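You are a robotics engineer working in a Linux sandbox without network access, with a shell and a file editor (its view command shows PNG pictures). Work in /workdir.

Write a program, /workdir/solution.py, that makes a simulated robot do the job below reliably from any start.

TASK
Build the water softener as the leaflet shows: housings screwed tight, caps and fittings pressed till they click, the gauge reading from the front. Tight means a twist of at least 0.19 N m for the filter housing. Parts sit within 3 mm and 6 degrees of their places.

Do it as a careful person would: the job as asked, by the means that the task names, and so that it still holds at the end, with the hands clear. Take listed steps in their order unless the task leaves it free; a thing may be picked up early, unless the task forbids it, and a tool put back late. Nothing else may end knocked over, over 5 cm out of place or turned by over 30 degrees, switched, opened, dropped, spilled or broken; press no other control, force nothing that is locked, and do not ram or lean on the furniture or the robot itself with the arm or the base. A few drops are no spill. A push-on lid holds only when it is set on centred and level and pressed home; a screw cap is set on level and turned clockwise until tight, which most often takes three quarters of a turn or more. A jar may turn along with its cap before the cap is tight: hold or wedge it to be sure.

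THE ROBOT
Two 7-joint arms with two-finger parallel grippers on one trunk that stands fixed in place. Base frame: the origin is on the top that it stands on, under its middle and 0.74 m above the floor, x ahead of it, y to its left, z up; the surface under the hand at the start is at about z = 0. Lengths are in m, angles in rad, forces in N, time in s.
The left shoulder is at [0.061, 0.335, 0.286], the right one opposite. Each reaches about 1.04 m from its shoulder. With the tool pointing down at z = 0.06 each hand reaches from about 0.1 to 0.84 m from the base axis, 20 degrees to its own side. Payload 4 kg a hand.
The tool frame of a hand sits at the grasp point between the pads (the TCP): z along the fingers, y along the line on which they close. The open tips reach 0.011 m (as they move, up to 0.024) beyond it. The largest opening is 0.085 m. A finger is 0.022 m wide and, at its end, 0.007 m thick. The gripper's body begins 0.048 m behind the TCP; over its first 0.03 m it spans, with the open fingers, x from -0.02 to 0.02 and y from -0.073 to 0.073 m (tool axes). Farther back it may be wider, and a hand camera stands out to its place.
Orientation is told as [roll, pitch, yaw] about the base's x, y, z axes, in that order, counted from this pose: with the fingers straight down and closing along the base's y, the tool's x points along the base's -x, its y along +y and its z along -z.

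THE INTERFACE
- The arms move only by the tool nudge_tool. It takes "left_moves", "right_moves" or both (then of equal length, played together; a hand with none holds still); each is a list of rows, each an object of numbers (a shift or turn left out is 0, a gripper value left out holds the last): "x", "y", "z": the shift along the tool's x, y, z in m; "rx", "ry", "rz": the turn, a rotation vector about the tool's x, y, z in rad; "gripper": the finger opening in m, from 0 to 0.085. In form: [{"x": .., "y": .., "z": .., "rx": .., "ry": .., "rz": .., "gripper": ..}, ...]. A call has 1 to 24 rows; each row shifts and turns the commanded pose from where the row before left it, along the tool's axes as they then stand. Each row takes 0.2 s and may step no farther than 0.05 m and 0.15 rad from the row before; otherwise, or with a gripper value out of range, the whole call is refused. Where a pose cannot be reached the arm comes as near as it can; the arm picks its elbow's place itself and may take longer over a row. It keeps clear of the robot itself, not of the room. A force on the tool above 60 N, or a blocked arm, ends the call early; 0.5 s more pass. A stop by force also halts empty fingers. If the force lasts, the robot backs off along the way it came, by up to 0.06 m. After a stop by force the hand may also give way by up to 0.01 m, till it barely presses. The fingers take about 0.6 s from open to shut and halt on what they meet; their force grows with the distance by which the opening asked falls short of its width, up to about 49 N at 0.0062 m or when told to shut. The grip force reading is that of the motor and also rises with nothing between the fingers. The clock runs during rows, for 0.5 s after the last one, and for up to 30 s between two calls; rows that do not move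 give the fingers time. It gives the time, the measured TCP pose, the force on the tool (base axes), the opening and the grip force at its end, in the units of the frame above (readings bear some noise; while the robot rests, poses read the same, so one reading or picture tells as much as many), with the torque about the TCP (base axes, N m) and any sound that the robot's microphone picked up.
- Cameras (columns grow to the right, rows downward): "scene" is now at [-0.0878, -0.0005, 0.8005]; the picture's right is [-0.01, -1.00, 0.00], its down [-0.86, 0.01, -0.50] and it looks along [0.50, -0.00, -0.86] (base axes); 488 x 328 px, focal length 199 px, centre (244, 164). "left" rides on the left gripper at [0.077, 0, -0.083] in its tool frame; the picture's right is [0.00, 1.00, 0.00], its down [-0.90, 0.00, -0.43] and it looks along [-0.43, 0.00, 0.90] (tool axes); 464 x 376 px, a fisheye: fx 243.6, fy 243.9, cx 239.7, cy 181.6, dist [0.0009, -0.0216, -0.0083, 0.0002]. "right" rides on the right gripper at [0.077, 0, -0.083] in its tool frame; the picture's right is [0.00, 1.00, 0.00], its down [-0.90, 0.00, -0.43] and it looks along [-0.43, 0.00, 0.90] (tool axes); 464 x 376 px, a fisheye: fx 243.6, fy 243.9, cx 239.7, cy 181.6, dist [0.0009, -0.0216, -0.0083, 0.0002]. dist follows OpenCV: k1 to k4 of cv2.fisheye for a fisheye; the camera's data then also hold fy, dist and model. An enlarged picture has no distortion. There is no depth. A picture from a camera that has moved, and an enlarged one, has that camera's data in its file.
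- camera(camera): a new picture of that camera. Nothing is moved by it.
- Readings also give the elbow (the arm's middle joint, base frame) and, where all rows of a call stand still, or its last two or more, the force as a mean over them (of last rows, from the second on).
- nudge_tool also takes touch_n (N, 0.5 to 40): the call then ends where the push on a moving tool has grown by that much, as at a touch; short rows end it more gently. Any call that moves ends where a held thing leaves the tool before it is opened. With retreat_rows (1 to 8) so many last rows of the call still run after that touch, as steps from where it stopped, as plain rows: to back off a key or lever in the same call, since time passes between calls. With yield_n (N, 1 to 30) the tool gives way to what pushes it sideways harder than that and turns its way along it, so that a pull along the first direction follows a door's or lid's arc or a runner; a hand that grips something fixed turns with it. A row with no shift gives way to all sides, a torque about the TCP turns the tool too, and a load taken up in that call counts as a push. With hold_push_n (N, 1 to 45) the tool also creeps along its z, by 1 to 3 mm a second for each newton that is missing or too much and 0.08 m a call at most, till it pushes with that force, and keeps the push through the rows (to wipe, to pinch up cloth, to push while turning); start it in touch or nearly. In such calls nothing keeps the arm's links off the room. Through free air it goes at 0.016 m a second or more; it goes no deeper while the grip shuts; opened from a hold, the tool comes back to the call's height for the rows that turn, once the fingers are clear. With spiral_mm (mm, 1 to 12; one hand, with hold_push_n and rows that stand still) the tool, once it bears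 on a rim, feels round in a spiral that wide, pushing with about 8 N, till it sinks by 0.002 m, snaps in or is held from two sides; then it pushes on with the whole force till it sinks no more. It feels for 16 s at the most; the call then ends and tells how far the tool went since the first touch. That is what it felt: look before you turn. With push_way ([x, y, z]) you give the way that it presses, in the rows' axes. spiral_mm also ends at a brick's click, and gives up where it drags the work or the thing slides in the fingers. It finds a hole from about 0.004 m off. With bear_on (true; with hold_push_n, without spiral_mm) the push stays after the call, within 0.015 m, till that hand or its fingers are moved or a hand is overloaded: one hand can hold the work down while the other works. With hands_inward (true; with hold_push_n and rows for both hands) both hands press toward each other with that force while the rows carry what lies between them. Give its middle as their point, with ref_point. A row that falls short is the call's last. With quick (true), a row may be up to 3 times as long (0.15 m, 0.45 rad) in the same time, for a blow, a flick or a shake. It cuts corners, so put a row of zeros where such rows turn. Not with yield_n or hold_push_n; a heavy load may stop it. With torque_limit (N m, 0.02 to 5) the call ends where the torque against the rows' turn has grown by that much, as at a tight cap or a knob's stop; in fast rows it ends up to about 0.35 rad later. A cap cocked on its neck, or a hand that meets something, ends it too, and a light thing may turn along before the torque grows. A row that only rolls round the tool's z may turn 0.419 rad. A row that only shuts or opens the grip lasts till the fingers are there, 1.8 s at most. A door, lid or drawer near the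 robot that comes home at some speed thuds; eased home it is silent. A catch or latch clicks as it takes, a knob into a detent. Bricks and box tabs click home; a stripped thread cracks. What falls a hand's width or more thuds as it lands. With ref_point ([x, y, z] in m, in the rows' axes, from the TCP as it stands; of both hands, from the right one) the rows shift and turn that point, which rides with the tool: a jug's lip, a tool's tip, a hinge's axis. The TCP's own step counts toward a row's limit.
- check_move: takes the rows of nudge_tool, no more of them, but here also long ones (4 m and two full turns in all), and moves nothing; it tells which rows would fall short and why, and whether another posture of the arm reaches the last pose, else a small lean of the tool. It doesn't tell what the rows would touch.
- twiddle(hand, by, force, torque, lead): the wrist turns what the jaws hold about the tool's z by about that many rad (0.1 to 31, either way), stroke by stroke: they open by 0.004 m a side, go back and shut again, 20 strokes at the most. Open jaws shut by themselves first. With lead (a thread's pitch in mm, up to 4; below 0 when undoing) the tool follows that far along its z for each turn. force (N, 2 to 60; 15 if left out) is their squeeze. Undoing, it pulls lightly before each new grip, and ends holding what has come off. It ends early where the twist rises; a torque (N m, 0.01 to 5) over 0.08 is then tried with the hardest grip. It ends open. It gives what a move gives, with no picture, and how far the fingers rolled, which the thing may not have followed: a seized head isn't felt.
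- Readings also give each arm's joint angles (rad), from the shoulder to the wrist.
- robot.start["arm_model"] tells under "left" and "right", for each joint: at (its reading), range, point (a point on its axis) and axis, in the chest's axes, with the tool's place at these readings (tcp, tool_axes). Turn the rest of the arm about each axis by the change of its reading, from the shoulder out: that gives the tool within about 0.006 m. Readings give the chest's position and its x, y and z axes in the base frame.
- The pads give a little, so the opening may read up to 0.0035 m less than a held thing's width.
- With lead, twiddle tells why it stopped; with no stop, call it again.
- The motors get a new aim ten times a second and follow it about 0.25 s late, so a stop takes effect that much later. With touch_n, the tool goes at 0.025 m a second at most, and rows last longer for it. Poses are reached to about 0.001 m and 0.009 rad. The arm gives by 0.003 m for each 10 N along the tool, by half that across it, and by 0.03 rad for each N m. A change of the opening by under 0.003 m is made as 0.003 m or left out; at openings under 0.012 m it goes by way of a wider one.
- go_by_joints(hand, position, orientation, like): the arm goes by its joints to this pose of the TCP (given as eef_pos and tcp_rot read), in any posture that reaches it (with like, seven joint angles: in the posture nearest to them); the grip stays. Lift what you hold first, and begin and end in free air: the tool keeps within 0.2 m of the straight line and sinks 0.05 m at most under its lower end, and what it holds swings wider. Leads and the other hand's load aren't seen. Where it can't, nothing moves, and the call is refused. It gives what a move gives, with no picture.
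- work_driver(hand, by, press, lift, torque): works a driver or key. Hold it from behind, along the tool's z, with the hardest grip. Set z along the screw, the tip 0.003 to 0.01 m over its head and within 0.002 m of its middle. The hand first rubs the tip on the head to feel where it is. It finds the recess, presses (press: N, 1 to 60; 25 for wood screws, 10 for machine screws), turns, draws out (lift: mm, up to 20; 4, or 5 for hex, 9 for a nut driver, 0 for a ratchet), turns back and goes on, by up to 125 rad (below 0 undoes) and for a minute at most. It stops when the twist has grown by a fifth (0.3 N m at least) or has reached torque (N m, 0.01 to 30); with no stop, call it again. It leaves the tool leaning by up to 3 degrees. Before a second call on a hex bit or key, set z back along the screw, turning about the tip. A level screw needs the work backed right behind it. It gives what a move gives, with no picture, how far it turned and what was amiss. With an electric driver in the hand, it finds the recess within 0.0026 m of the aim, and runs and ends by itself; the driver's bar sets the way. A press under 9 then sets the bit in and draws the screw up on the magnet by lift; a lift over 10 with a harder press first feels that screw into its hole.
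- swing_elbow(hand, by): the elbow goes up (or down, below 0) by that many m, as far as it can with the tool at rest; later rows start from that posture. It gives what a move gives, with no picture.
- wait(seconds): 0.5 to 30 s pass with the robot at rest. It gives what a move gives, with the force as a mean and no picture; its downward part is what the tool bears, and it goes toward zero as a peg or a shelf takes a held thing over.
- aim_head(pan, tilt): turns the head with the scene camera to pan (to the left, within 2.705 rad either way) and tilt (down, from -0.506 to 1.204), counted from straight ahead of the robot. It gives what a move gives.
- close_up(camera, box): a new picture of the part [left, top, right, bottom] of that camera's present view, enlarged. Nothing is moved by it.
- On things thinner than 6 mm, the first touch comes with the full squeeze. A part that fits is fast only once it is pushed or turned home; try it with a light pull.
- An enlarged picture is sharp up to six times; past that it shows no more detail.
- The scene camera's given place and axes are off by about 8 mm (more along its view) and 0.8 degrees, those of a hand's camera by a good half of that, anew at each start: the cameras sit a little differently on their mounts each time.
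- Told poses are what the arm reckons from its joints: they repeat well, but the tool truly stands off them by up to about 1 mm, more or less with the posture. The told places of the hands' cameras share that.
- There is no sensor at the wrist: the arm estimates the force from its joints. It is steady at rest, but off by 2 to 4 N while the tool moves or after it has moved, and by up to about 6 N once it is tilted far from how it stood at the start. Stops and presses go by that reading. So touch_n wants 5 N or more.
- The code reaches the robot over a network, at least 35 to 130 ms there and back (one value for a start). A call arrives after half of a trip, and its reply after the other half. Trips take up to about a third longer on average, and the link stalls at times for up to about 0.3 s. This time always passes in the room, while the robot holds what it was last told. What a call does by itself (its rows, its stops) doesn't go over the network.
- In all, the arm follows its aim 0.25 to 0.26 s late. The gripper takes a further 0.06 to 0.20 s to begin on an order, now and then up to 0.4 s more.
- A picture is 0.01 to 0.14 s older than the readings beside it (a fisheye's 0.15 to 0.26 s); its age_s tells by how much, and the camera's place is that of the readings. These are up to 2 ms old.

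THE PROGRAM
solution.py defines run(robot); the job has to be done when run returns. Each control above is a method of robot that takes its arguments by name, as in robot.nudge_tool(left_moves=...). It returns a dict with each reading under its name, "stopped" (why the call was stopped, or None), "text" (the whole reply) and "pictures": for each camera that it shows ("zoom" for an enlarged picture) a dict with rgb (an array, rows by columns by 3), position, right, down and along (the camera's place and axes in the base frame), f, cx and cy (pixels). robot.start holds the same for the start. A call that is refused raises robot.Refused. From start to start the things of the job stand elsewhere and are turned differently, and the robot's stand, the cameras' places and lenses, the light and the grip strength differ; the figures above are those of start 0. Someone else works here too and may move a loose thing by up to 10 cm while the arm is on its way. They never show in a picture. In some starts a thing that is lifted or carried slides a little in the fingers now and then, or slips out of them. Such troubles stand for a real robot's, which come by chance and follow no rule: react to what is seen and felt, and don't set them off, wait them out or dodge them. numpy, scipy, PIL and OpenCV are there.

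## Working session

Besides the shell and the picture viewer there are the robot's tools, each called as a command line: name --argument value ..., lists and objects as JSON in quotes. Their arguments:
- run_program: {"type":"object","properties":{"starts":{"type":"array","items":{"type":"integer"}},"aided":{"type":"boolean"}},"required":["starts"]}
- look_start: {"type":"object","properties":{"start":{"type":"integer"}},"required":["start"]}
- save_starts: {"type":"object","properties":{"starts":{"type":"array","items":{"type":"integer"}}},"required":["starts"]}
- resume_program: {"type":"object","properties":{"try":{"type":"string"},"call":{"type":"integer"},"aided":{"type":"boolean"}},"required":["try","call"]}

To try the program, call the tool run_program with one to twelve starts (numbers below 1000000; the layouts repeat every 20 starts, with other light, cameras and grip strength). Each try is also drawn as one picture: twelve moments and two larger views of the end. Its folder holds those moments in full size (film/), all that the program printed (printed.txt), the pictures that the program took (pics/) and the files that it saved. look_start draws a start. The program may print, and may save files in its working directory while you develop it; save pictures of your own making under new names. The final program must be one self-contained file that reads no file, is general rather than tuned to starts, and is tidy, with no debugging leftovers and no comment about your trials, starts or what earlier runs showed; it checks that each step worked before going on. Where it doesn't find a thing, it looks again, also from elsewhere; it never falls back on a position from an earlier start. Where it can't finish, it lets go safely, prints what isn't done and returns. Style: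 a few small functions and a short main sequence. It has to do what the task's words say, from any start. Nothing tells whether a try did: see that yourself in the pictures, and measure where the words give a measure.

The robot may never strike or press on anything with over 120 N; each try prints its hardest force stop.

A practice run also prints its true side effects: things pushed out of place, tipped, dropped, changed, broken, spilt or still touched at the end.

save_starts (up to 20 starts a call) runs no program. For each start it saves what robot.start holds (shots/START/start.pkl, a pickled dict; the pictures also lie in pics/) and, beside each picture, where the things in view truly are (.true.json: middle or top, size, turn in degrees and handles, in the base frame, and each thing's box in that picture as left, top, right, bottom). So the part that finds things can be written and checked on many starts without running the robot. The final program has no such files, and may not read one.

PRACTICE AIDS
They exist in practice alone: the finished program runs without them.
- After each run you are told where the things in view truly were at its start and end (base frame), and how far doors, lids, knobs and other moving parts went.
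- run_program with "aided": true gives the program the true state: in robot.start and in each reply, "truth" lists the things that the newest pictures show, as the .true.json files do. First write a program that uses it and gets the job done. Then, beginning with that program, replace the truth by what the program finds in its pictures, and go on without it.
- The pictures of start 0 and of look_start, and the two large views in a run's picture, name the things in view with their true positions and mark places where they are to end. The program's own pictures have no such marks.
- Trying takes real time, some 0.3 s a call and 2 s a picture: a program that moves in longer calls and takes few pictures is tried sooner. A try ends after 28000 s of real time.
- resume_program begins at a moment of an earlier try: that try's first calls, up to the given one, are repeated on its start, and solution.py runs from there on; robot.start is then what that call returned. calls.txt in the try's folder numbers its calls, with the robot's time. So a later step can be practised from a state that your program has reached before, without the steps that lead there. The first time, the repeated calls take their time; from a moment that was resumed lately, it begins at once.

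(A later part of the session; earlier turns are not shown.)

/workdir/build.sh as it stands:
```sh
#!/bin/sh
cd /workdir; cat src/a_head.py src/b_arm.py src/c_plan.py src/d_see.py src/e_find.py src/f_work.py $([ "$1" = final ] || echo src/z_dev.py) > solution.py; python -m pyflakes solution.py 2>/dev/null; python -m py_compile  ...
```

```bash
cd /workdir && cat src/e_find.py
```

```text
# ---------------------------------------------------------------- finding things

def span(kind):
    """The width of an enlarged picture of a thing."""
    return 0.04 + np.hypot(kind.height, 2 * kind.radius)


def scene_tiles(robot):
    """The middle of the scene camera's view in six enlarged pictures."""
    boxes = [[left, top, left + 122, top + 122] for left in (76, 183, 290) for top in (55, 160)]
    return [robot.close_up(camera="scene", box=box)["pictures"]["zoom"] for box in boxes]


def spot_base(robot, arms):
    """The base's rough pose by the scene camera, which looks again with the hands raised and the head turned."""
    pose, clear = find_base(View(robot.start["pictures"]["scene"]))
    for pan in (0, 0.5, -0.5):
        if clear > 0.62:
            break
        for arm in arms:
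            arm.slide(frame((-0.04, 0.1 * arm.shoulder[1], 0.03)) @ arm.aim)
        robot.aim_head(pan=pan, tilt=1.0)
        pose, clear = max((pose, clear), find_base(View(robot.camera(camera="scene")["pictures"]["scene"])), key=lambda fit: fit[1])
    if clear < 0.45:
        raise Trouble("the base is not to be seen")
    return pose


def tour(arms, arm, table, height):
    """Wide views of the base from two places in two headings, with the tool's poses."""
    poses = frame(raised(table.base, height)[:3, 3], turn("z", HEADINGS) @ DOWN)[:, None] @ frame([(0, -0.055, 0), (0, 0.055, 0)])
    cost, joints = rate(arm, table, poses.reshape(-1, 4, 4), arm.width, 0)
    cost = np.minimum(cost, 100).reshape(-1, 2).sum(1)
    way = abs(joints[::2] - arm.joints).max(1)[:, None] + abs(joints[::2, None] - joints[::2]).max(2)
    total = cost[:, None] + cost + way + 8 * np.maximum(np.cos(HEADINGS[:, None] - HEADINGS), -0.8)
    first, second = np.unravel_index(total.argmin(), total.shape)
    poses = [*poses[first], *poses[second]]
    for i in range(4):
        go(arms, arm, table, *poses[i:])
        yield arm.look(), arm.pose


def calibrate_arm(arms, arm, table):
    """Finds how the hand's camera sits on the tool; gives the base's pose as this arm sees it."""
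    for _ in range(3):
        shots = list(tour(arms, arm, table, 0.18))
        rough, clear = max((find_base(view) for view, _ in shots[::-3]), key=lambda fit: fit[1])
        if clear > 0.4:
            mount, base, sights, miss = calibrate([(view.picture, tool) for view, tool in shots], rough)
            table.base = base
            if sights >= 16 and miss < 0.6:
                arm.mount = mount
                return base
    raise Trouble("the hand's camera does not show the base clearly")


def outlook(arms, table, point, slant=0, unlike=None):
    """Brings a hand's camera to where it sees a point: with at least this slant, and not from the given place."""
    options = []
    for rank, arm in enumerate(arms):
        shifts = frame([(x, y, -0.26) for x in (0, 0.1) for y in (-0.2, -0.1, 0, 0.1, 0.2)])
        poses = np.vstack([arm.aim[None], *(frame(point * (1, 1, 0), turn("z", HEADINGS[::2]) @ DOWN)[:, None] @ shifts)])
        cost, joints = rate(arm, table, poses, arm.width, 0)
        cost += 1 + rank + abs(joints - arm.joints).max(1)
        cost[0] = 0
        eyes = carry(poses, [CAMERA])[:, 0]
        x, y, z = np.einsum("nij,ni->jn", poses[:, :3, :3], point - eyes)
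        cost[(x < -0.6 * z) | (x > 0.15 * z) | (abs(y) > 0.62 * z) | (z > 0.45)] = np.inf
        hidden = table.distance(np.linspace(point, eyes, 30)[3:]).min(0) < 0.012
        cost += 8 * hidden + 8 * (np.hypot(x, y) < slant * z)
        if unlike is not None:
            cost[np.linalg.norm(eyes - unlike, axis=1) < 0.1] = np.inf
        options.append((cost.min(), cost.argmin(), arm, poses[cost.argmin()]))
    cost, index, arm, pose = min(options, key=lambda option: option[0])
    if np.isinf(cost):
        raise Trouble("no camera gets near enough")
    if index:
        go(arms, arm, table, pose)
    return arm


def confirm(arms, table, hint, seen_from):
    """Looks closely, from another place, at what seemed to be a thing, and lists it if it is one."""
    try:
        arm = outlook(arms, table, hint.middle, 0.3 * (hint.kind is HOUSING), seen_from)
    except Trouble:
        return
    hint.pose = examine([arm.look(hint.middle, span(hint.kind) + 0.03)], hint, 0.02)
    if hint.pose is not None and table.admits(hint):
        table.things.append(hint)


def follow_hints(arms, table, views):
    """Tries what some wide views show of the missing things, the likeliest first."""
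    for kind in (RING, HOUSING, CAP, RESIN, INLET, OUTLET, SEDIMENT, CARBON, GAUGE, KNOB):
        if kind in table.missing():
            hints = [(clear - 0.6 * max(cdist([hint.place], table.places()).min() - 0.1, 0), hint, view.eye)
                     for view in views for hint, clear in detect(view, kind, table)]
            for worth, hint, eye in sorted(hints, key=lambda entry: -entry[0])[:8]:
                if worth > 0.7 * kind.sure and kind in table.missing() and table.admits(hint):
                    confirm(arms, table, hint, eye)


def overviews(arms, table, near):
    """Wide views from ever more places, beginning near one."""
    eye, grid = None, np.mgrid[0:0.9:0.17, -0.68:0.7:0.17, 0:1].reshape(3, -1).T
    grid = grid[cdist(grid, table.places()).min(1) < 0.2]
    for count, point in enumerate([near, near, *grid[np.argsort(np.linalg.norm(grid - near, axis=1))]]):
        if count == 2:
            scene = View(arms[0].robot.camera(camera="scene")["pictures"]["scene"])
            shift = table.base[:3, 3] - fit_base(scene, table.base, (0.016, 0.008, 0.004, 0.002))[0][:3, 3]
            yield [View(tile, frame(shift)) for tile in scene_tiles(arms[0].robot)]
        try:
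            view = outlook(arms, table, point + (0, 0, 0.02), 0.3, eye).look()
        except Trouble:
            continue
        eye = view.eye
        yield [view]


def search(arms, table, near):
    """Looks for the missing things until all are found or no view is left."""
    if table.missing():
        for views in overviews(arms, table, near):
            follow_hints(arms, table, views)
            if not table.missing():
                break


def survey(robot, arms, table):
    """Finds the base, calibrates the hands' cameras on it and finds the parts."""
    table.base = rough = spot_base(robot, arms)
    tiles = scene_tiles(robot)
    table.glimpses = [hint.place for tile, kind in product(tiles, (RING, HOUSING))
                      for hint, clear in detect(View(tile), kind, table) if clear > 0.65 and hint.pitch == 0]
    for arm in arms:
        withdraw(arm, table)
    arms.sort(key=lambda arm: np.linalg.norm(arm.aim[:2, 3] - rough[:2, 3]))
    first, second = (calibrate_arm(arms, arm, table) for arm in tuple(arms))
    if gap(first, second)[0] < 0.004:
        table.base = frame((first[:3, 3] + second[:3, 3]) / 2, Rotation.from_matrix([first[:3, :3], second[:3, :3]]).mean().as_matrix())
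    follow_hints(arms, table, [View(tile, frame(table.base[:3, 3] - rough[:3, 3])) for tile in tiles])
    table.glimpses = []
    search(arms, table, table.places().mean(0))


def check_base(arms, arm, table):
    """Makes sure from where the hand is that the base has stayed in its place; else finds it anew and says so."""
    view = arm.look()
    pose, clear = fit_base(view, table.base, (0.004, 0.002, 0.001))
    if clear > 0.2 and gap(pose, table.base)[0] < 0.004:
        return True
    views, before = [view for view, _ in tour(arms, arm, table, 0.3)], table.base
    poses = (frame(around(np.zeros(3), 0.12, 0.008))[:, None] @ table.base @ spin(np.arange(-6, 7) * 0.08)).reshape(-1, 4, 4)
    start = poses[match(views[::2], BASE_EDGE, poses, 0.008).argmax()]
    pose, clear = climb(views, BASE_MARKS + BASE_EDGE, start, [EAST, NORTH, (0, 0, 0, 0, 0, 9)], 0.004 / 2 ** np.arange(5))
    if clear < 0.2:
        raise Trouble("the base is not to be seen")
    if gap(pose, before)[0] > 0.002 or gap(pose, before)[1] > 0.015:
        table.move_base(pose)
    return False


def sight_seat(arm, table, seat):
    """Corrects the base's place by a close look at the boss, socket or pin of a seat."""
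    colour, mark = min(BASE_MARKS, key=lambda look: np.hypot(look[1].x - seat[0, 3], look[1].y - seat[1, 3]))
    view = arm.look(carry(table.base, [(mark.x, mark.y, mark.top)])[0], 2 * mark.radius + 0.03)
    poses = frame(around(np.zeros(3), 0.0051, 0.001)) @ table.base
    start = poses[match([view], [(colour, mark)], poses, 0.0012).argmax()]
    pose, clear = climb([view], [(colour, mark)], start, [EAST, NORTH], (0.0005, 0.00025, 0.00012))
    if clear > 0.3:
        table.move_base(pose)
    return clear
```

```bash
cd /workdir && cat src/f_work.py src/z_dev.py
```

```text
# ---------------------------------------------------------------- handling

def look_at_load(arm):
    thing, hold = arm.held
    return arm.look(Thing(thing.kind, arm.pose @ hold).middle, span(thing.kind) - 0.02)


def approach(arms, table, thing, plan):
    """Lowers the open fingers round a thing, which is looked at from two heights on the way."""
    arm, kind, views = plan.arm, thing.kind, []
    go(arms, arm, table, raised(thing.pose @ plan.grasp, HOVER), raised(plan.goal @ plan.grasp, HOVER))
    arm.grip(opening(plan.width))
    for height in (0.025, 0):
        views.append(arm.look(thing.middle, span(kind)))
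        before, pose = thing.pose, examine(views, thing, 0.012, 1.4)
        if pose is None:
            table.things.remove(thing)
            raise Trouble("it is no longer where it was")
        thing.pose = pose
        if gap(before, pose)[1] > 0.3 or np.isinf(rate(arm, table, pose @ plan.grasp[None], opening(plan.width), 0, thing)[0][0]):
            raise Trouble("it needs another grasp")
        arm.slide(raised(pose @ plan.grasp, height), 0.005, rest=1, touch_n=8)
        if gap(arm.pose, raised(pose @ plan.grasp, height))[0] > 0.003:
            raise Blocked("the hand did not get round it")


def pick(arms, table, thing, plan):
    """Takes a thing and lifts it."""
    arm, kind = plan.arm, thing.kind
    approach(arms, table, thing, plan)
    arm.grip(plan.width - kind.squeeze)
    if not arm.holds(plan.width):
        raise Blocked("the fingers did not close on it")
    hold = np.linalg.inv(arm.pose) @ thing.pose
    centre = carry(hold, [(0, 0, kind.height / 2)])[0]
    arm.held = thing, frame((0, -centre[1], 0)) @ hold
    if thing.pitch == LYING:
        arm.held = thing, arm.held[1] @ squared(arm.held[1], kind)
    elif thing.place[2] < 0.01 and all(np.linalg.norm(thing.place - spot) > 0.02 for spot in table.spots):
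        table.spots.append(thing.place)
    look_at_load(arm)
    arm.rise(0.03)


def squared(hold, kind):
    """The turn about its middle by which the jaws set a lying thing square to them."""
    axis = hold[:3, 2]
    square = axis * ((0, 1, 0) if abs(axis[1]) > 0.7 else (1, 0, 1))
    rotation = hold[:3, :3].T @ Rotation.align_vectors([square], [axis])[0].as_matrix() @ hold[:3, :3]
    return frame((0, 0, kind.height / 2), rotation) @ frame((0, 0, -kind.height / 2))


def aim_load(arm, plan):
    """The tool's pose that puts the held thing on its goal. The gauge's dial is read once more for it."""
    thing, hold = arm.held
    if not arm.holds(plan.width):
        raise Trouble("it slipped out of the fingers")
    view = look_at_load(arm)
    if thing.kind is GAUGE:
        pose, clear = read_dial([view], arm.pose @ hold)
        hold = hold @ spin(turned(arm.pose @ hold, pose) * (clear > GAUGE.sure))
    arm.held = thing, hold
    return plan.goal @ np.linalg.inv(hold)


def turned(a, b):
    """The angle about its own axis by which one pose is turned against another."""
    return Rotation.from_matrix(a[:3, :3].T @ b[:3, :3]).as_rotvec()[2]


def release(arm):
    thing, hold = arm.held
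    thing.pose, arm.held = arm.pose @ hold, None
    arm.grip(opening(arm.width))


def set_down(arm, table, plan):
    """Sets the held thing on a free spot."""
    thing = arm.held[0]
    travel(arm, table, raised(plan.goal @ np.linalg.inv(arm.held[1]), 0.03))
    arm.lower(raised(aim_load(arm, plan), -0.006))
    release(arm)
    thing.pose = plan.goal
    arm.rise(0.05)


def insert(arms, table, plan):
    """Lowers the held thing on to its seat, feeling for the way if it lands on a rim."""
    arm, thing = plan.arm, plan.arm.held[0]
    kind, seat = thing.kind, np.linalg.inv(table.base) @ plan.goal
    above = raised(seat @ np.linalg.inv(arm.held[1]), kind.entry + 0.03)
    travel(arm, table, table.base @ above)
    if not check_base(arms, arm, table):
        travel(arm, table, table.base @ above)
    sight_seat(arm, table, seat)
    plan.goal = table.base @ seat
    tool = aim_load(arm, plan)
    arm.slide(raised(tool, kind.entry + 0.012), 0.01, rest=2)
    if not arm.lower(raised(tool, -0.008)):
        raise Trouble("there was nothing under it")
    limit = tool[2, 3] + (0.0105 if kind.joint == "screw" else 0.004)
    if arm.pose[2, 3] > limit:
        arm.push(12, spiral_mm=4)
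    if arm.pose[2, 3] > limit and not arm.clicked:
        raise Trouble("it did not go on to its seat")


def reach_over(arms, table, thing, height, width):
    """Brings a hand, pointing down and opened this wide, over a seated thing; gives the pose in which its fingertips
    are at this height over the thing's foot."""
    poses = frame(thing.pose[:3, 3] + (0, 0, height + fingertip(width)), turn("z", HEADINGS) @ DOWN)
    options = []
    for rank, arm in enumerate(arms):
        ways = np.vstack([frame(poses[:1, :3, 3], turn("z", turned(poses[0], arm.aim) * -1) @ DOWN), poses])
        cost, joints = rate(arm, table, ways, width, 0.03, thing)
        cost += 5 * rank + abs(joints - arm.joints).max(1)
        options.append((cost.min(), arm, ways[cost.argmin()]))
    cost, arm, pose = min(options, key=lambda option: option[0])
    if np.isinf(cost):
        raise Trouble("no hand gets at it")
    go(arms, arm, table, raised(pose, thing.kind.height - height + 0.02))
    arm.grip(width)
    return arm, pose


def feel_top(arms, table, thing, force=0):
    """Touches or presses a thing with the shut fingers; gives how far it stands above its seat."""
    arm, pose = reach_over(arms, table, thing, thing.kind.height, 0)
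    arm.lower(raised(pose, -0.008))
    if force:
        arm.push(force)
    proud = arm.pose[2, 3] - pose[2, 3]
    arm.rise(0.02)
    return proud


def let_go(arm, goal):
    """Leaves the held thing on its seat and lifts the fingers clear of it."""
    thing = arm.held[0]
    release(arm)
    thing.pose, thing.seated = goal, True
    arm.rise(thing.kind.height - thing.kind.low + 0.02)
    return thing


def press_home(arms, table, plan):
    arm = plan.arm
    if not arm.clicked:
        arm.push(45)
    thing = let_go(arm, plan.goal)
    for _ in range(2):
        if not any(arm.clicked for arm in arms):
            feel_top(arms, table, thing, 54)
    if not any(arm.clicked for arm in arms):
        thing.seated = False
        raise Trouble("it did not click")


def screw_home(arms, table, plan):
    arm, thing = plan.arm, let_go(plan.arm, plan.goal)
    arm, pose = reach_over(arms, table, thing, HOUSING.low + 0.006, opening(2 * HOUSING.radius))
    arm.lower(pose)
    for _ in range(4):
        reply = arm.keep(arm.robot.twiddle(hand=arm.side, by=6.3, force=30, torque=0.45, lead=3))
        if reply["stopped"]:
            break
    arm.aim = arm.pose
    arm.rise(0.04)
    proud = feel_top(arms, table, thing)
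    if "torque asked" not in str(reply["stopped"]) or abs(proud) > 0.0025:
        thing.seated = False
        raise Trouble("it did not screw tight")


def check_seated(arms, table, thing):
    """Makes sure by the camera, if need be from a second place, that a thing stands on its seat."""
    arm, eye = arms[0], None
    for _ in range(3):
        view = (arm if eye is None else outlook(arms, table, thing.middle, 0.3, eye)).look(thing.middle, span(thing.kind))
        pose, eye = examine([view], thing, 0.008, 1.7), view.eye
        if pose is not None and pose[2, 2] > 0.9 and gap(pose, thing.pose)[0] < 0.004:
            return
    table.things.remove(thing)
    raise Trouble("it is not on its seat")


def true_up_gauge(arms, table, gauge):
    """Turns the seated gauge until it reads from the front."""
    arm = arms[0]
    arm.rise(0.02)
    for _ in range(5):
        pose, clear = read_dial([arm.look(gauge.middle, span(GAUGE))], gauge.pose)
        error = turned(pose, table.base)
        if clear > GAUGE.sure and abs(error) < 0.04:
            return
        arm, grasp = reach_over(arms, table, gauge, GAUGE.low, opening(2 * GAUGE.radius))
        if clear > GAUGE.sure:
            arm.lower(grasp)
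            arm.grip(0)
            arm.slide(frame(grasp[:3, 3], turn("z", error + 0.02 * np.sign(error)) @ grasp[:3, :3]), rest=2)
            arm.grip(opening(2 * GAUGE.radius))
            arm.rise(0.04)
    raise Trouble("it does not read from the front")


# ---------------------------------------------------------------- the job

def free_spots(table, thing):
    """The spots on which there is room for a thing, the nearest first."""
    spots = np.array(table.spots).reshape(-1, 3)
    spots = spots[table.distance(spots, thing) > max(thing.kind.radius, thing.kind.height / 2) + 0.006]
    return spots[np.argsort(np.linalg.norm(spots - thing.place, axis=1))]


def next_move(arms, table, thing, seat, shunned=(), moves=3):
    """The first of at most so many moves that take a thing to its seat, by way of standing or lying on a spot."""
    kind, spots = thing.kind, free_spots(table, thing)
    seats = table.base @ frame(seat) @ spin([0] if kind is GAUGE else HEADINGS)
    plan = thing.pitch == 0 and plan_move(arms, table, thing, seats, kind.entry + 0.03, shunned)
    if plan:
        plan.final = True
        return plan
    standing = [resting(kind, spot, HEADINGS[::2], 0) for spot in spots[:13 if moves == 3 else 3]]
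    lying = resting(kind, spots[:3], HEADINGS[::4], LYING)[:, None]
    for choices, left in ((standing, 1), (lying, 2))[:moves - 1]:
        plans = []
        for goals in choices if thing.pitch <= LYING or left == 2 else ():
            plan = plan_move(arms, table, thing, goals, 0.03, shunned)
            onward = plan and next_move(arms, table, Thing(kind, plan.goal), seat, (), left)
            if onward:
                plan.cost += onward.cost
                plans.append(plan)
        if plans:
            return min(plans, key=lambda plan: plan.cost)
    return None


def recover(arms, table):
    """After a mishap: puts down what is still held, or strikes off what is lost, and lifts the hand."""
    arm = arms[0]
    arm.aim = arm.pose
    if arm.held and arm.holds(2 * arm.held[0].kind.radius) | arm.holds(arm.held[0].kind.height):
        thing, hold = arm.held
        arm.rise(thing.kind.entry + 0.02)
        spots = free_spots(table, thing)
        goals = resting(thing.kind, spots, HEADINGS, Thing(thing.kind, arm.pose @ hold).pitch)
        cost, joints = rate(arm, table, goals @ np.linalg.inv(hold), opening(arm.width), 0.03, thing)
        goal = goals[np.argmin(cost + abs(joints - arm.joints).max(1))]
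        go(arms, arm, table, raised(goal @ np.linalg.inv(hold), 0.03))
        arm.lower(raised(arm.aim, -0.045))
        release(arm)
        thing.pose = goal
    elif arm.held:
        table.things.remove(arm.held[0])
        arm.held = None
    if arm.width < 0.08:
        arm.grip(arm.width + 0.012)
    arm.rise(0.06 * (arm.pose[2, 3] < 0.22))


def fit_part(arms, table, kind, seat):
    """Does one step of the leaflet, trying afresh after each mishap."""
    shunned, near = [], table.base[:3, 3]
    for _ in range(10):
        try:
            search(arms, table, near)
            loose = [thing for thing in table.things if thing.kind is kind and not thing.seated]
            if not loose:
                raise Trouble("it is not to be seen")
            thing = min(loose, key=lambda thing: np.linalg.norm(thing.place - table.base[:3, 3]))
            plan = next_move(arms, table, thing, seat, shunned)
            if not plan:
                raise Trouble("no hand gets at it")
            pick(arms, table, thing, plan)
            if not plan.final:
                set_down(plan.arm, table, plan)
                continue
            for arm in arms:
                arm.clicked = False
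            insert(arms, table, plan)
            if kind.joint == "rest":
                let_go(plan.arm, plan.goal)
            else:
                (press_home if kind.joint == "click" else screw_home)(arms, table, plan)
            check_seated(arms, table, thing)
            return thing
        except Trouble as trouble:
            print(f"{kind.name}: {trouble}")
            near = arms[0].pose[:3, 3] * (1, 1, 0)
            if isinstance(trouble, Blocked):
                shunned.append(arms[0].pose)
            recover(arms, table)
    raise Trouble(f"the {kind.name} could not be fitted")


def run(robot):
    arms, table, done = [Arm(robot, "left"), Arm(robot, "right")], Table(), 0
    try:
        survey(robot, arms, table)
        for kind, seat in STEPS:
            thing = fit_part(arms, table, kind, seat)
            if kind is GAUGE:
                true_up_gauge(arms, table, thing)
            done += 1
        print("The water softener is built.")
    except Trouble as trouble:
        print(f"Stopped, as {trouble}. Not done: {', '.join(kind.name for kind, _ in STEPS[done:])}.")
    arms[0].rise(max(0.24 - arms[0].pose[2, 3], 0))


# ---- development logger
import pickle, time, sys
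LOG=[]; TRACE=open('trace.txt','w'); TRUTH=[]
def note(*a):
    print(*a,file=TRACE); TRACE.flush()
def things_of(r):
    t=r.get('truth'); return [] if t is None else t if isinstance(t,list) else t['things']
np.set_printoptions(precision=4,suppress=True,linewidth=200)
class Spy:
    def __init__(s,robot): s.r=robot; s.start=robot.start; s.Refused=robot.Refused; s.n=0; s.last=robot.start
    def __getattr__(s,name):
        def call(**kw):
            side=kw.get('hand') or ('left' if 'left_moves' in kw else 'right' if 'right_moves' in kw else None)
            f=sys._getframe(1); who=[]
            while f and f.f_code.co_name!='run' and len(who)<4:
                if f.f_code.co_name not in('nudge','<genexpr>','<listcomp>','wrapped','fit_part'): who.append(f.f_code.co_name)
                f=f.f_back
            args={k:(len(v) if 'moves' in k else np.round(v,3).tolist() if not isinstance(v,str) else v) for k,v in kw.items() if k not in('hand','push_way')}
            head='<'.join(who)
            try: r=getattr(s.r,name)(**kw)
            except s.r.Refused as e: note('  REFUSED',head,side,args,e); raise
            s.n+=1
            if 'time' in r: s.last=r
            if name in('camera','close_up'):
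                TRUTH[:]=things_of(r); pic=r['pictures'][kw['camera'] if name=='camera' else 'zoom']
                LOG.append(dict(n=s.n,who=head,cam=kw['camera'],box=kw.get('box'),pic={k:v for k,v in pic.items() if k!='rgb'},truth=things_of(r),
                                read={k:v for k,v in s.last.items() if k not in('pictures','text','truth','arm_model')}))
                note(s.n,'  picture',len(LOG)-1,head,kw['camera'],kw.get('box',''))
            elif side:
                if name=='go_by_joints': args={'off':np.round(abs(np.array(kw['like'])-r[side+'_joint angles']).max(),2).tolist()}
                extra={k:str(v)[:110] for k,v in r.items() if not k.startswith(('left_','right_','left joints','right joints','chest','head','time','truth','pictures','text','stopped'))}
                note(s.n,r['time'],side[0].upper(),head,{k:v for k,v in args.items() if 'moves' not in k} or '',r[side+'_eef_pos'],r[side+'_tcp_rot'],'F',r[side+'_ft_force'],'w',r[side+'_gripper_width'],r[side+'_grip_force'],
                     ('STOP '+r['stopped'].replace('the force on the tool changed by as much as was asked','touch').split(';')[0]) if r['stopped'] else '',extra or '')
            elif r.get('heard'): note(s.n,name,'heard',r['heard'])
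            return r
        return call
def versus(kind,pose):
    m=Thing(kind,pose).middle; ts=[t for t in TRUTH if t['name']==kind.name]; tilt=np.degrees(np.arccos(np.clip(pose[2,2],-1,1)))
    out=f'{m} tilt {tilt:.0f}'
    if ts:
        t=min(ts,key=lambda t:np.linalg.norm(m-t['centre'])); e=(m-t['centre'])*1000
        out+=f" | err {e[0]:.1f} {e[1]:.1f} {e[2]:.1f} true tilt {t['tilt']}"+(f" yaw err {(np.degrees(np.arctan2(pose[1,0],pose[0,0]))-t['yaw']+180)%360-180:.1f}" if kind is GAUGE else '')
    return out
def base_versus(p):
    t=[t for l in LOG for t in l['truth'] if 'base' in t['name']]
    return f"{p[:2,3]} {np.degrees(np.arctan2(p[1,0],p[0,0])):.1f}"+(f" | true {t[-1]['centre'][:2]} {t[-1]['yaw']}" if t else '')
LAST={}
def watch(name,tell):
    f=globals()[name]
    def wrapped(*a,**k):
        r=f(*a,**k); LAST[name]=r; tell(r,*a,**k); return r
    globals()[name]=wrapped
def state(): 
    if LOG: LOG[-1].setdefault('mounts',{a.side:a.mount for a in LAST.get('arms',[])})
watch('settle',lambda *a:None); watch('locate',lambda *a:None); watch('read_dial',lambda r,v,p:note('    dial',f'{r[1]:.2f}',versus(GAUGE,r[0])))
watch('examine',lambda r,v,t,reach,trust=1:(LOG[-1].setdefault('examine',(t.kind.name,t.pose,[x.pose for x in v],reach)),note('    examine',t.kind.name,len(v),f"{LAST['locate'][1]:.2f}",'NONE' if r is None else '',versus(t.kind,LAST['locate'][0] if r is None else r))))
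watch('look_at_load',lambda v,arm:(LOG[-1].setdefault('hold',(arm.held[0].kind.name,arm.held[1],arm.pose,v.pose)),note('    hold',arm.held[0].kind.name,versus(arm.held[0].kind,arm.pose@arm.held[1]))))
_sight=sight_seat
def sight_seat(arm,tb,seat):
    b=tb.base; c=_sight(arm,tb,seat); LOG[-1]['seat']=(b,seat,arm.pose,arm.mount); note('    seat',f'{c:.2f} shift',((tb.base-b)[:3,3]@arm.pose[:3,:3]*1000).round(1),base_versus(tb.base))
watch('calibrate',lambda r,*a:note('    calibrate',r[2],f'{r[3]:.2f}',base_versus(r[1])))
watch('find_base',lambda r,*a:note('    find_base',f'{r[1]:.2f}',base_versus(r[0])))
watch('fit_base',lambda r,v,p,steps:len(steps)==3 and (LOG[-1].setdefault('base',(p,v.pose)),note('    fit_base',f'{r[1]:.2f} off {gap(r[0],p)[0]*1000:.1f} mm {np.degrees(gap(r[0],p)[1]):.1f}',base_versus(r[0]))))
def lean(p): return round(float(np.arccos(np.clip(-p[2,2],-1,1))),2)
def planned(r,arms,tb,th,seat,shunned=(),moves=3):
    if moves<3: return
    LOG[-1]['plan']=dict(base=tb.base,spots=list(tb.spots),things=[(t.kind.name,t.pose,t.seated) for t in tb.things],thing=tb.things.index(th),seat=seat,shunned=list(shunned),arms=[(a.side,a.joints,a.aim,a.width) for a in arms])
    note('== plan',th.kind.name,*((r.arm.side,'final' if r.final else 'aside',f'cost {r.cost:.1f} width {r.width} lean',lean(th.pose@r.grasp),lean(r.goal@r.grasp),r.goal[:3,3]) if r else ('NONE',)),f'cpu {time.process_time():.0f}')
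watch('next_move',planned)
watch('feel_top',lambda r,*a:note('    proud',round(r*1000,1)))
_print=print
def print(*a,**k):
    _print(*a,**k)
    if 'file' not in k: _print('PRINT',*a,file=TRACE)
_run=run
def run(robot):
    t0=time.time()
    try: _run(Spy(robot))
    finally:
        pickle.dump(LOG,open('log.pkl','wb')); note('real',time.time()-t0,'cpu',time.process_time())
```

```bash
cd /workdir && ./build.sh && cat tmp/tr.sh && nproc && free -g
```

```text
#!/bin/sh
# tr.sh run first last : the trace of plans first..last, shortened
awk -v a=$2 -v b=${3:-$2} '/== plan/{n++} n>=a&&n<=b' /workdir/runs/$1/trace.txt | grep -v -E "${4:-picture|grip<approach|go<approach|slide<approach}" | sed -e 's/stopped in row [0-9]* ([a-z]* hand): //' -e "s/{'touch_n': 8} //" -e "s/{'off': [0-9.]*} //" -e 's/, /,/g' -e 's/  */ /g' | cut -c1-200
2
               total        used        free      shared  buff/cache   available
Mem:               3           0           3           0           0           3
Swap:              0           0           0
```

run_program --starts '[0,1,2,3,4,5,6,7]' --aided true

```text
start 0: the program ran to its end; ended at 6 s after 9 calls; force stops 0; side effects: none; picture: runs/022_start0/film.png
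truly, at the start (base frame, m): softener base middle [0.409, -0.153, 0.043], turned 131.0 degrees; sealing ring middle [0.177, -0.014, 0.009], turned -45.0 degrees; sediment cartridge middle [0.269, 0.078, 0.041], turned -45.0 degrees; sealing ring middle [0.124, 0.039, 0.009], turned -45.0 degrees; resin cartridge middle [0.216, 0.131, 0.041], turned -45.0 degrees; sealing ring middle [0.071, 0.092, 0.009], turned -45.0 degrees; carbon cartridge middle [0.163, 0.184, 0.041], turned -45.0 degrees; cartridge cap middle [0.221, 0.03, 0.011], turned -45.0 degrees; filter housing middle [0.662, -0.309, 0.06], turned -49.0 degrees; cartridge cap middle [0.168, 0.083, 0.011], turned -45.0 degrees; filter housing middle [0.73, -0.372, 0.06], turned -49.0 degrees; cartridge cap middle [0.115, 0.136, 0.011], turned -45.0 degrees; filter housing middle [0.75, -0.265, 0.06], turned -49.0 degrees; inlet nipple middle [0.398, -0.375, 0.009], turned -60.0 degrees; outlet nipple middle [0.458, -0.426, 0.009], turned 97.0 degrees; pressure gauge middle [0.66, -0.443, 0.015], turned -49.0 degrees
truly, at the end (base frame, m): softener base middle [0.409, -0.153, 0.043], turned 131.0 degrees; sealing ring middle [0.177, -0.014, 0.009], turned -45.0 degrees; sediment cartridge middle [0.269, 0.078, 0.041], turned -45.0 degrees; sealing ring middle [0.124, 0.039, 0.009], turned -45.0 degrees; resin cartridge middle [0.216, 0.131, 0.041], turned -45.0 degrees; sealing ring middle [0.071, 0.092, 0.009], turned -45.0 degrees; carbon cartridge middle [0.163, 0.184, 0.041], turned -45.0 degrees; cartridge cap middle [0.221, 0.03, 0.011], turned -45.0 degrees; filter housing middle [0.662, -0.309, 0.06], turned -49.0 degrees; cartridge cap middle [0.168, 0.083, 0.011], turned -45.0 degrees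; filter housing middle [0.73, -0.372, 0.06], turned -49.0 degrees; cartridge cap middle [0.115, 0.136, 0.011], turned -45.0 degrees; filter housing middle [0.75, -0.265, 0.06], turned -49.0 degrees; inlet nipple middle [0.398, -0.375, 0.009], turned -60.0 degrees; outlet nipple middle [0.458, -0.426, 0.009], turned 97.0 degrees; pressure gauge middle [0.66, -0.443, 0.015], turned -49.0 degrees
Stopped, as there is no free way for the hand. Not done: sealing ring, sealing ring, sealing ring, sediment cartridge, resin cartridge, carbon cartridge, cartridge cap, cartridge cap, cartridge cap, filter housing, filter housing, filter housing, inlet nipple, outlet nipple, blending knob, pressure gauge.

start 1: the program ran to its end; ended at 596 s after 430 calls; force stops 0; side effects: none; picture: runs/022_start1/film.png
truly, at the start (base frame, m): softener base middle [0.345, 0.15, 0.043], turned -90.0 degrees; sealing ring middle [0.265, 0.415, 0.009], turned -90.0 degrees; sediment cartridge middle [0.395, 0.415, 0.041], turned -90.0 degrees; sealing ring middle [0.265, 0.49, 0.009], turned -90.0 degrees; resin cartridge middle [0.395, 0.49, 0.041], turned -90.0 degrees; sealing ring middle [0.265, 0.565, 0.009], turned -90.0 degrees; carbon cartridge middle [0.395, 0.565, 0.041], turned -90.0 degrees; cartridge cap middle [0.327, 0.415, 0.011], turned -90.0 degrees; filter housing middle [0.412, -0.162, 0.06], turned -87.0 degrees; cartridge cap middle [0.327, 0.49, 0.011], turned -90.0 degrees; filter housing middle [0.428, -0.253, 0.06], turned -87.0 degrees; cartridge cap middle [0.327, 0.565, 0.011], turned -90.0 degrees; filter housing middle [0.509, -0.181, 0.06], turned -87.0 degrees; inlet nipple middle [0.161, -0.01, 0.009], turned 118.0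 degrees; outlet nipple middle [0.227, 0.043, 0.009], turned 39.0 degrees; pressure gauge middle [0.328, -0.267, 0.015], turned -87.0 degrees
truly, at the end (base frame, m): softener base middle [0.345, 0.15, 0.043], turned -90.0 degrees; sealing ring middle [0.374, 0.239, 0.051], turned -90.0 degrees; sediment cartridge middle [0.372, 0.24, 0.092], turned -144.0 degrees; sealing ring middle [0.373, 0.15, 0.051], turned 128.0 degrees; resin cartridge middle [0.373, 0.15, 0.092], turned -163.0 degrees; sealing ring middle [0.373, 0.06, 0.051], turned 146.0 degrees; carbon cartridge middle [0.373, 0.059, 0.092], turned -158.0 degrees; cartridge cap middle [0.372, 0.24, 0.128], turned -150.0 degrees; filter housing middle [0.414, -0.017, 0.029], turned -87.0 degrees; cartridge cap middle [0.373, 0.15, 0.128], turned -135.0 degrees; filter housing middle [0.428, -0.253, 0.06], turned -87.0 degrees; cartridge cap middle [0.373, 0.059, 0.128], turned -120.0 degrees; filter housing middle [0.509, -0.181, 0.06], turned -87.0 degrees; inlet nipple middle [0.161, -0.01, 0.009], turned 118.0 degrees; outlet nipple middle [0.227, 0.043, 0.009], turned 39.0 degrees; pressure gauge middle [0.328, -0.267, 0.015], turned -87.0 degrees
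filter housing: it slipped out of the fingers
filter housing: the hand did not get round it
filter housing: the hand did not get round it
filter housing: the hand did not get round it
filter housing: the hand did not get round it
filter housing: the hand did not get round it
filter housing: the hand did not get round it
filter housing: the hand did not get round it
filter housing: the hand did not get round it
filter housing: the hand did not get round it
Stopped, as the filter housing could not be fitted. Not done: filter housing, filter housing, filter housing, inlet nipple, outlet nipple, blending knob, pressure gauge.

start 2: the program ran to its end; ended at 8 s after 10 calls; force stops 0; side effects: none; picture: runs/022_start2/film.png
truly, at the start (base frame, m): softener base middle [0.433, -0.192, 0.043], turned -175.0 degrees; sealing ring middle [0.177, -0.014, 0.009], turned -45.0 degrees; sediment cartridge middle [0.269, 0.078, 0.041], turned -45.0 degrees; sealing ring middle [0.124, 0.039, 0.009], turned -45.0 degrees; resin cartridge middle [0.216, 0.131, 0.041], turned -45.0 degrees; sealing ring middle [0.071, 0.092, 0.009], turned -45.0 degrees; carbon cartridge middle [0.163, 0.184, 0.041], turned -45.0 degrees; cartridge cap middle [0.221, 0.03, 0.011], turned -45.0 degrees; filter housing middle [0.685, -0.311, 0.06], turned -48.0 degrees; cartridge cap middle [0.168, 0.083, 0.011], turned -45.0 degrees; filter housing middle [0.754, -0.373, 0.06], turned -48.0 degrees; cartridge cap middle [0.115, 0.136, 0.011], turned -45.0 degrees; filter housing middle [0.773, -0.266, 0.06], turned -48.0 degrees; inlet nipple middle [0.47, -0.479, 0.009], turned -19.0 degrees; outlet nipple middle [0.523, -0.454, 0.009], turned -176.0 degrees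; pressure gauge middle [0.684, -0.445, 0.015], turned -48.0 degrees
truly, at the end (base frame, m): softener base middle [0.433, -0.192, 0.043], turned -175.0 degrees; sealing ring middle [0.177, -0.014, 0.009], turned -45.0 degrees; sediment cartridge middle [0.269, 0.078, 0.041], turned -45.0 degrees; sealing ring middle [0.124, 0.039, 0.009], turned -45.0 degrees; resin cartridge middle [0.216, 0.131, 0.041], turned -45.0 degrees; sealing ring middle [0.071, 0.092, 0.009], turned -45.0 degrees; carbon cartridge middle [0.163, 0.184, 0.041], turned -45.0 degrees; cartridge cap middle [0.221, 0.03, 0.011], turned -45.0 degrees; filter housing middle [0.685, -0.311, 0.06], turned -48.0 degrees; cartridge cap middle [0.168, 0.083, 0.011], turned -45.0 degrees; filter housing middle [0.754, -0.373, 0.06], turned -48.0 degrees; cartridge cap middle [0.115, 0.136, 0.011], turned -45.0 degrees; filter housing middle [0.773, -0.266, 0.06], turned -48.0 degrees; inlet nipple middle [0.47, -0.479, 0.009], turned -19.0 degrees; outlet nipple middle [0.523, -0.454, 0.009], turned -176.0 degrees; pressure gauge middle [0.684, -0.445, 0.015], turned -48.0 degrees
Stopped, as there is no free way for the hand. Not done: sealing ring, sealing ring, sealing ring, sediment cartridge, resin cartridge, carbon cartridge, cartridge cap, cartridge cap, cartridge cap, filter housing, filter housing, filter housing, inlet nipple, outlet nipple, blending knob, pressure gauge.

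start 3: the program ran to its end; ended at 2353 s after 1909 calls; force stops 2, the hardest at 60 N; side effects: none; picture: runs/022_start3/film.png
truly, at the start (base frame, m): softener base middle [0.444, 0.158, 0.043], turned 48.0 degrees; sealing ring middle [0.552, 0.389, 0.009], turned -135.0 degrees; sediment cartridge middle [0.643, 0.297, 0.041], turned -135.0 degrees; sealing ring middle [0.605, 0.442, 0.009], turned -135.0 degrees; resin cartridge middle [0.697, 0.35, 0.041], turned -135.0 degrees; sealing ring middle [0.658, 0.495, 0.009], turned -135.0 degrees; carbon cartridge middle [0.75, 0.403, 0.041], turned -135.0 degrees; cartridge cap middle [0.595, 0.345, 0.011], turned -135.0 degrees; filter housing middle [0.224, -0.099, 0.06], turned -133.0 degrees; cartridge cap middle [0.648, 0.398, 0.011], turned -135.0 degrees; filter housing middle [0.169, -0.173, 0.06], turned -133.0 degrees; cartridge cap middle [0.701, 0.451, 0.011], turned -135.0 degrees; filter housing middle [0.277, -0.182, 0.06], turned -133.0 degrees; inlet nipple middle [0.185, 0.216, 0.009], turned -100.0 degrees; outlet nipple middle [0.108, -0.033, 0.013], turned 48.0 degrees; pressure gauge middle [0.09, -0.111, 0.015], turned -133.0 degrees
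truly, at the end (base frame, m): softener base middle [0.444, 0.158, 0.043], turned 48.0 degrees; sediment cartridge middle [0.363, 0.11, 0.092], turned 158.0 degrees; sealing ring middle [0.423, 0.176, 0.051], turned -178.0 degrees; resin cartridge middle [0.424, 0.177, 0.092], turned -162.0 degrees; sealing ring middle [0.484, 0.242, 0.051], turned -163.0 degrees; carbon cartridge middle [0.485, 0.243, 0.092], turned -162.0 degrees; cartridge cap middle [0.363, 0.11, 0.128], turned 160.0 degrees; filter housing middle [0.224, -0.099, 0.06], turned -133.0 degrees; cartridge cap middle [0.644, 0.296, 0.011], turned 121.0 degrees; filter housing middle [0.169, -0.173, 0.06], turned -133.0 degrees; filter housing middle [0.277, -0.182, 0.06], turned -133.0 degrees; inlet nipple middle [0.185, 0.216, 0.009], turned -100.0 degrees; outlet nipple middle [0.108, -0.033, 0.013], turned 48.0 degrees; pressure gauge middle [0.09, -0.111, 0.015], turned -133.0 degrees; blending knob middle [0.073, -0.174, 0.014], turned -133.0 degrees; parts tray middle [0.683, 0.364, 0.006], turned -135.0 degrees
cartridge cap: it did not go on to its seat
cartridge cap: it is not on its seat
cartridge cap: it did not go on to its seat
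cartridge cap: it did not go on to its seat
cartridge cap: it did not go on to its seat
cartridge cap: it did not go on to its seat
cartridge cap: it did not go on to its seat
cartridge cap: it did not go on to its seat
cartridge cap: it did not go on to its seat
cartridge cap: it did not go on to its seat
Stopped, as the cartridge cap could not be fitted. Not done: cartridge cap, cartridge cap, cartridge cap, filter housing, filter housing, filter housing, inlet nipple, outlet nipple, blending knob, pressure gauge.

start 4: the program ran to its end; ended at 1240 s after 665 calls; force stops 2, the hardest at 60 N; side effects: none; picture: runs/022_start4/film.png
truly, at the start (base frame, m): softener base middle [0.352, -0.143, 0.043], turned 139.0 degrees; sealing ring middle [0.177, -0.014, 0.009], turned -45.0 degrees; sediment cartridge middle [0.269, 0.078, 0.041], turned -45.0 degrees; sealing ring middle [0.124, 0.039, 0.009], turned -45.0 degrees; resin cartridge middle [0.216, 0.131, 0.041], turned -45.0 degrees; sealing ring middle [0.071, 0.092, 0.009], turned -45.0 degrees; carbon cartridge middle [0.163, 0.184, 0.041], turned -45.0 degrees; cartridge cap middle [0.221, 0.03, 0.011], turned -45.0 degrees; filter housing middle [0.628, -0.326, 0.06], turned -44.0 degrees; cartridge cap middle [0.168, 0.083, 0.011], turned -45.0 degrees; filter housing middle [0.701, -0.383, 0.06], turned -44.0 degrees; cartridge cap middle [0.115, 0.136, 0.011], turned -45.0 degrees; filter housing middle [0.712, -0.276, 0.06], turned -44.0 degrees; inlet nipple middle [0.589, -0.472, 0.013], turned -44.0 degrees; outlet nipple middle [0.453, -0.34, 0.009], turned -8.0 degrees; pressure gauge middle [0.637, -0.46, 0.015], turned -44.0 degrees
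truly, at the end (base frame, m): softener base middle [0.349, -0.141, 0.043], turned 136.0 degrees; sealing ring middle [0.395, -0.224, 0.051], turned -59.0 degrees; sediment cartridge middle [0.395, -0.224, 0.092], turned -134.0 degrees; sealing ring middle [0.329, -0.162, 0.051], turned -135.0 degrees; resin cartridge middle [0.33, -0.162, 0.092], turned -75.0 degrees; sealing ring middle [0.264, -0.098, 0.051], turned -46.0 degrees; carbon cartridge middle [0.265, -0.098, 0.092], turned -123.0 degrees; cartridge cap middle [0.395, -0.224, 0.128], turned -104.0 degrees; filter housing middle [0.394, -0.224, 0.09], turned -59.0 degrees; cartridge cap middle [0.33, -0.162, 0.128], turned 15.0 degrees; filter housing middle [0.265, -0.099, 0.09], turned 17.0 degrees; cartridge cap middle [0.265, -0.098, 0.128], turned 30.0 degrees; filter housing middle [0.33, -0.161, 0.09], turned -11.0 degrees; inlet nipple middle [0.462, -0.19, 0.056], turned -162.0 degrees; outlet nipple middle [0.296, -0.03, 0.056], turned -134.0 degrees; pressure gauge middle [0.408, -0.138, 0.045], turned 136.0 degrees
The water softener is built.

start 5: the program ran to its end; ended at 6 s after 9 calls; force stops 0; side effects: none; picture: runs/022_start5/film.png
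truly, at the start (base frame, m): softener base middle [0.394, -0.177, 0.043], turned -37.0 degrees; sealing ring middle [0.177, -0.014, 0.009], turned -45.0 degrees; sediment cartridge middle [0.269, 0.078, 0.041], turned -45.0 degrees; sealing ring middle [0.124, 0.039, 0.009], turned -45.0 degrees; resin cartridge middle [0.216, 0.131, 0.041], turned -45.0 degrees; sealing ring middle [0.071, 0.092, 0.009], turned -45.0 degrees; carbon cartridge middle [0.163, 0.184, 0.041], turned -45.0 degrees; cartridge cap middle [0.221, 0.03, 0.011], turned -45.0 degrees; filter housing middle [0.626, -0.322, 0.06], turned -45.0 degrees; cartridge cap middle [0.168, 0.083, 0.011], turned -45.0 degrees; filter housing middle [0.698, -0.38, 0.06], turned -45.0 degrees; cartridge cap middle [0.115, 0.136, 0.011], turned -45.0 degrees; filter housing middle [0.711, -0.272, 0.06], turned -45.0 degrees; inlet nipple middle [0.392, -0.37, 0.009], turned -164.0 degrees; outlet nipple middle [0.564, -0.417, 0.013], turned -90.0 degrees; pressure gauge middle [0.633, -0.456, 0.015], turned -45.0 degrees
truly, at the end (base frame, m): softener base middle [0.394, -0.177, 0.043], turned -37.0 degrees; sealing ring middle [0.177, -0.014, 0.009], turned -45.0 degrees; sediment cartridge middle [0.269, 0.078, 0.041], turned -45.0 degrees; sealing ring middle [0.124, 0.039, 0.009], turned -45.0 degrees; resin cartridge middle [0.216, 0.131, 0.041], turned -45.0 degrees; sealing ring middle [0.071, 0.092, 0.009], turned -45.0 degrees; carbon cartridge middle [0.163, 0.184, 0.041], turned -45.0 degrees; cartridge cap middle [0.221, 0.03, 0.011], turned -45.0 degrees; filter housing middle [0.626, -0.322, 0.06], turned -45.0 degrees; cartridge cap middle [0.168, 0.083, 0.011], turned -45.0 degrees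; filter housing middle [0.698, -0.38, 0.06], turned -45.0 degrees; cartridge cap middle [0.115, 0.136, 0.011], turned -45.0 degrees; filter housing middle [0.711, -0.272, 0.06], turned -45.0 degrees; inlet nipple middle [0.392, -0.37, 0.009], turned -164.0 degrees; outlet nipple middle [0.564, -0.417, 0.013], turned -90.0 degrees; pressure gauge middle [0.633, -0.456, 0.015], turned -45.0 degrees
Stopped, as there is no free way for the hand. Not done: sealing ring, sealing ring, sealing ring, sediment cartridge, resin cartridge, carbon cartridge, cartridge cap, cartridge cap, cartridge cap, filter housing, filter housing, filter housing, inlet nipple, outlet nipple, blending knob, pressure gauge.

start 6: the program ran to its end; ended at 1249 s after 676 calls; force stops 0; side effects: none; picture: runs/022_start6/film.png
truly, at the start (base frame, m): softener base middle [0.228, 0.036, 0.043], turned -114.0 degrees; sealing ring middle [0.215, 0.265, 0.009], turned -90.0 degrees; sediment cartridge middle [0.345, 0.265, 0.041], turned -90.0 degrees; sealing ring middle [0.215, 0.34, 0.009], turned -90.0 degrees; resin cartridge middle [0.345, 0.34, 0.041], turned -90.0 degrees; sealing ring middle [0.215, 0.415, 0.009], turned -90.0 degrees; carbon cartridge middle [0.345, 0.415, 0.041], turned -90.0 degrees; cartridge cap middle [0.277, 0.265, 0.011], turned -90.0 degrees; filter housing middle [0.311, -0.3, 0.06], turned -90.0 degrees; cartridge cap middle [0.277, 0.34, 0.011], turned -90.0 degrees; filter housing middle [0.321, -0.392, 0.06], turned -90.0 degrees; cartridge cap middle [0.277, 0.415, 0.011], turned -90.0 degrees; filter housing middle [0.406, -0.325, 0.06], turned -90.0 degrees; inlet nipple middle [0.129, -0.218, 0.009], turned -174.0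 degrees; outlet nipple middle [0.186, -0.271, 0.013], turned 69.0 degrees; pressure gauge middle [0.221, -0.4, 0.015], turned -90.0 degrees
truly, at the end (base frame, m): softener base middle [0.229, 0.036, 0.043], turned -114.0 degrees; sediment cartridge middle [0.291, 0.107, 0.092], turned -153.0 degrees; sealing ring middle [0.254, 0.024, 0.051], turned -115.0 degrees; resin cartridge middle [0.255, 0.025, 0.092], turned 171.0 degrees; sealing ring middle [0.218, -0.058, 0.051], turned -86.0 degrees; carbon cartridge middle [0.218, -0.058, 0.092], turned 151.0 degrees; cartridge cap middle [0.291, 0.107, 0.128], turned -84.0 degrees; filter housing middle [0.291, 0.107, 0.09], turned 4.0 degrees; cartridge cap middle [0.255, 0.025, 0.128], turned -84.0 degrees; filter housing middle [0.218, -0.058, 0.09], turned -6.0 degrees; cartridge cap middle [0.218, -0.058, 0.128], turned -84.0 degrees; filter housing middle [0.254, 0.025, 0.09], turned -82.0 degrees; inlet nipple middle [0.236, 0.159, 0.056], turned 142.0 degrees; outlet nipple middle [0.185, -0.271, 0.012], turned 158.0 degrees; pressure gauge middle [0.221, -0.4, 0.015], turned -90.0 degrees; blending knob middle [0.252, -0.458, 0.014], turned -90.0 degrees
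resin cartridge: it did not go on to its seat
filter housing: it is no longer where it was
outlet nipple: the hand did not get round it
outlet nipple: the hand did not get round it
outlet nipple: the arm did not get there
outlet nipple: the hand did not get round it
outlet nipple: the arm did not get there
outlet nipple: the hand did not get round it
outlet nipple: the arm did not get there
outlet nipple: the hand did not get round it
outlet nipple: the arm did not get there
outlet nipple: the hand did not get round it
Stopped, as the outlet nipple could not be fitted. Not done: outlet nipple, blending knob, pressure gauge.

start 7: the program ran to its end; ended at 5 s after 9 calls; force stops 0; side effects: none; picture: runs/022_start7/film.png
truly, at the start (base frame, m): softener base middle [0.393, 0.164, 0.043], turned 72.0 degrees; sealing ring middle [0.552, 0.389, 0.009], turned -135.0 degrees; sediment cartridge middle [0.643, 0.297, 0.041], turned -135.0 degrees; sealing ring middle [0.605, 0.442, 0.009], turned -135.0 degrees; resin cartridge middle [0.697, 0.35, 0.041], turned -135.0 degrees; sealing ring middle [0.658, 0.495, 0.009], turned -135.0 degrees; carbon cartridge middle [0.75, 0.403, 0.041], turned -135.0 degrees; cartridge cap middle [0.595, 0.345, 0.011], turned -135.0 degrees; filter housing middle [0.219, -0.078, 0.06], turned -126.0 degrees; cartridge cap middle [0.648, 0.398, 0.011], turned -135.0 degrees; filter housing middle [0.173, -0.158, 0.06], turned -126.0 degrees; cartridge cap middle [0.701, 0.451, 0.011], turned -135.0 degrees; filter housing middle [0.281, -0.154, 0.06], turned -126.0 degrees; inlet nipple middle [0.152, 0.144, 0.009], turned 76.0 degrees; outlet nipple middle [0.132, 0.013, 0.012], turned -50.0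 degrees; pressure gauge middle [0.087, -0.105, 0.015], turned -126.0 degrees
truly, at the end (base frame, m): softener base middle [0.393, 0.164, 0.043], turned 72.0 degrees; sealing ring middle [0.552, 0.389, 0.009], turned -135.0 degrees; sediment cartridge middle [0.643, 0.297, 0.041], turned -135.0 degrees; sealing ring middle [0.605, 0.442, 0.009], turned -135.0 degrees; resin cartridge middle [0.697, 0.35, 0.041], turned -135.0 degrees; sealing ring middle [0.658, 0.495, 0.009], turned -135.0 degrees; carbon cartridge middle [0.75, 0.403, 0.041], turned -135.0 degrees; cartridge cap middle [0.595, 0.345, 0.011], turned -135.0 degrees; filter housing middle [0.219, -0.078, 0.06], turned -126.0 degrees; cartridge cap middle [0.648, 0.398, 0.011], turned -135.0 degrees; filter housing middle [0.173, -0.158, 0.06], turned -126.0 degrees; cartridge cap middle [0.701, 0.451, 0.011], turned -135.0 degrees; filter housing middle [0.281, -0.154, 0.06], turned -126.0 degrees; inlet nipple middle [0.152, 0.144, 0.009], turned 76.0 degrees; outlet nipple middle [0.132, 0.013, 0.012], turned -50.0 degrees; pressure gauge middle [0.087, -0.105, 0.015], turned -126.0 degrees
Stopped, as there is no free way for the hand. Not done: sealing ring, sealing ring, sealing ring, sediment cartridge, resin cartridge, carbon cartridge, cartridge cap, cartridge cap, cartridge cap, filter housing, filter housing, filter housing, inlet nipple, outlet nipple, blending knob, pressure gauge.
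```

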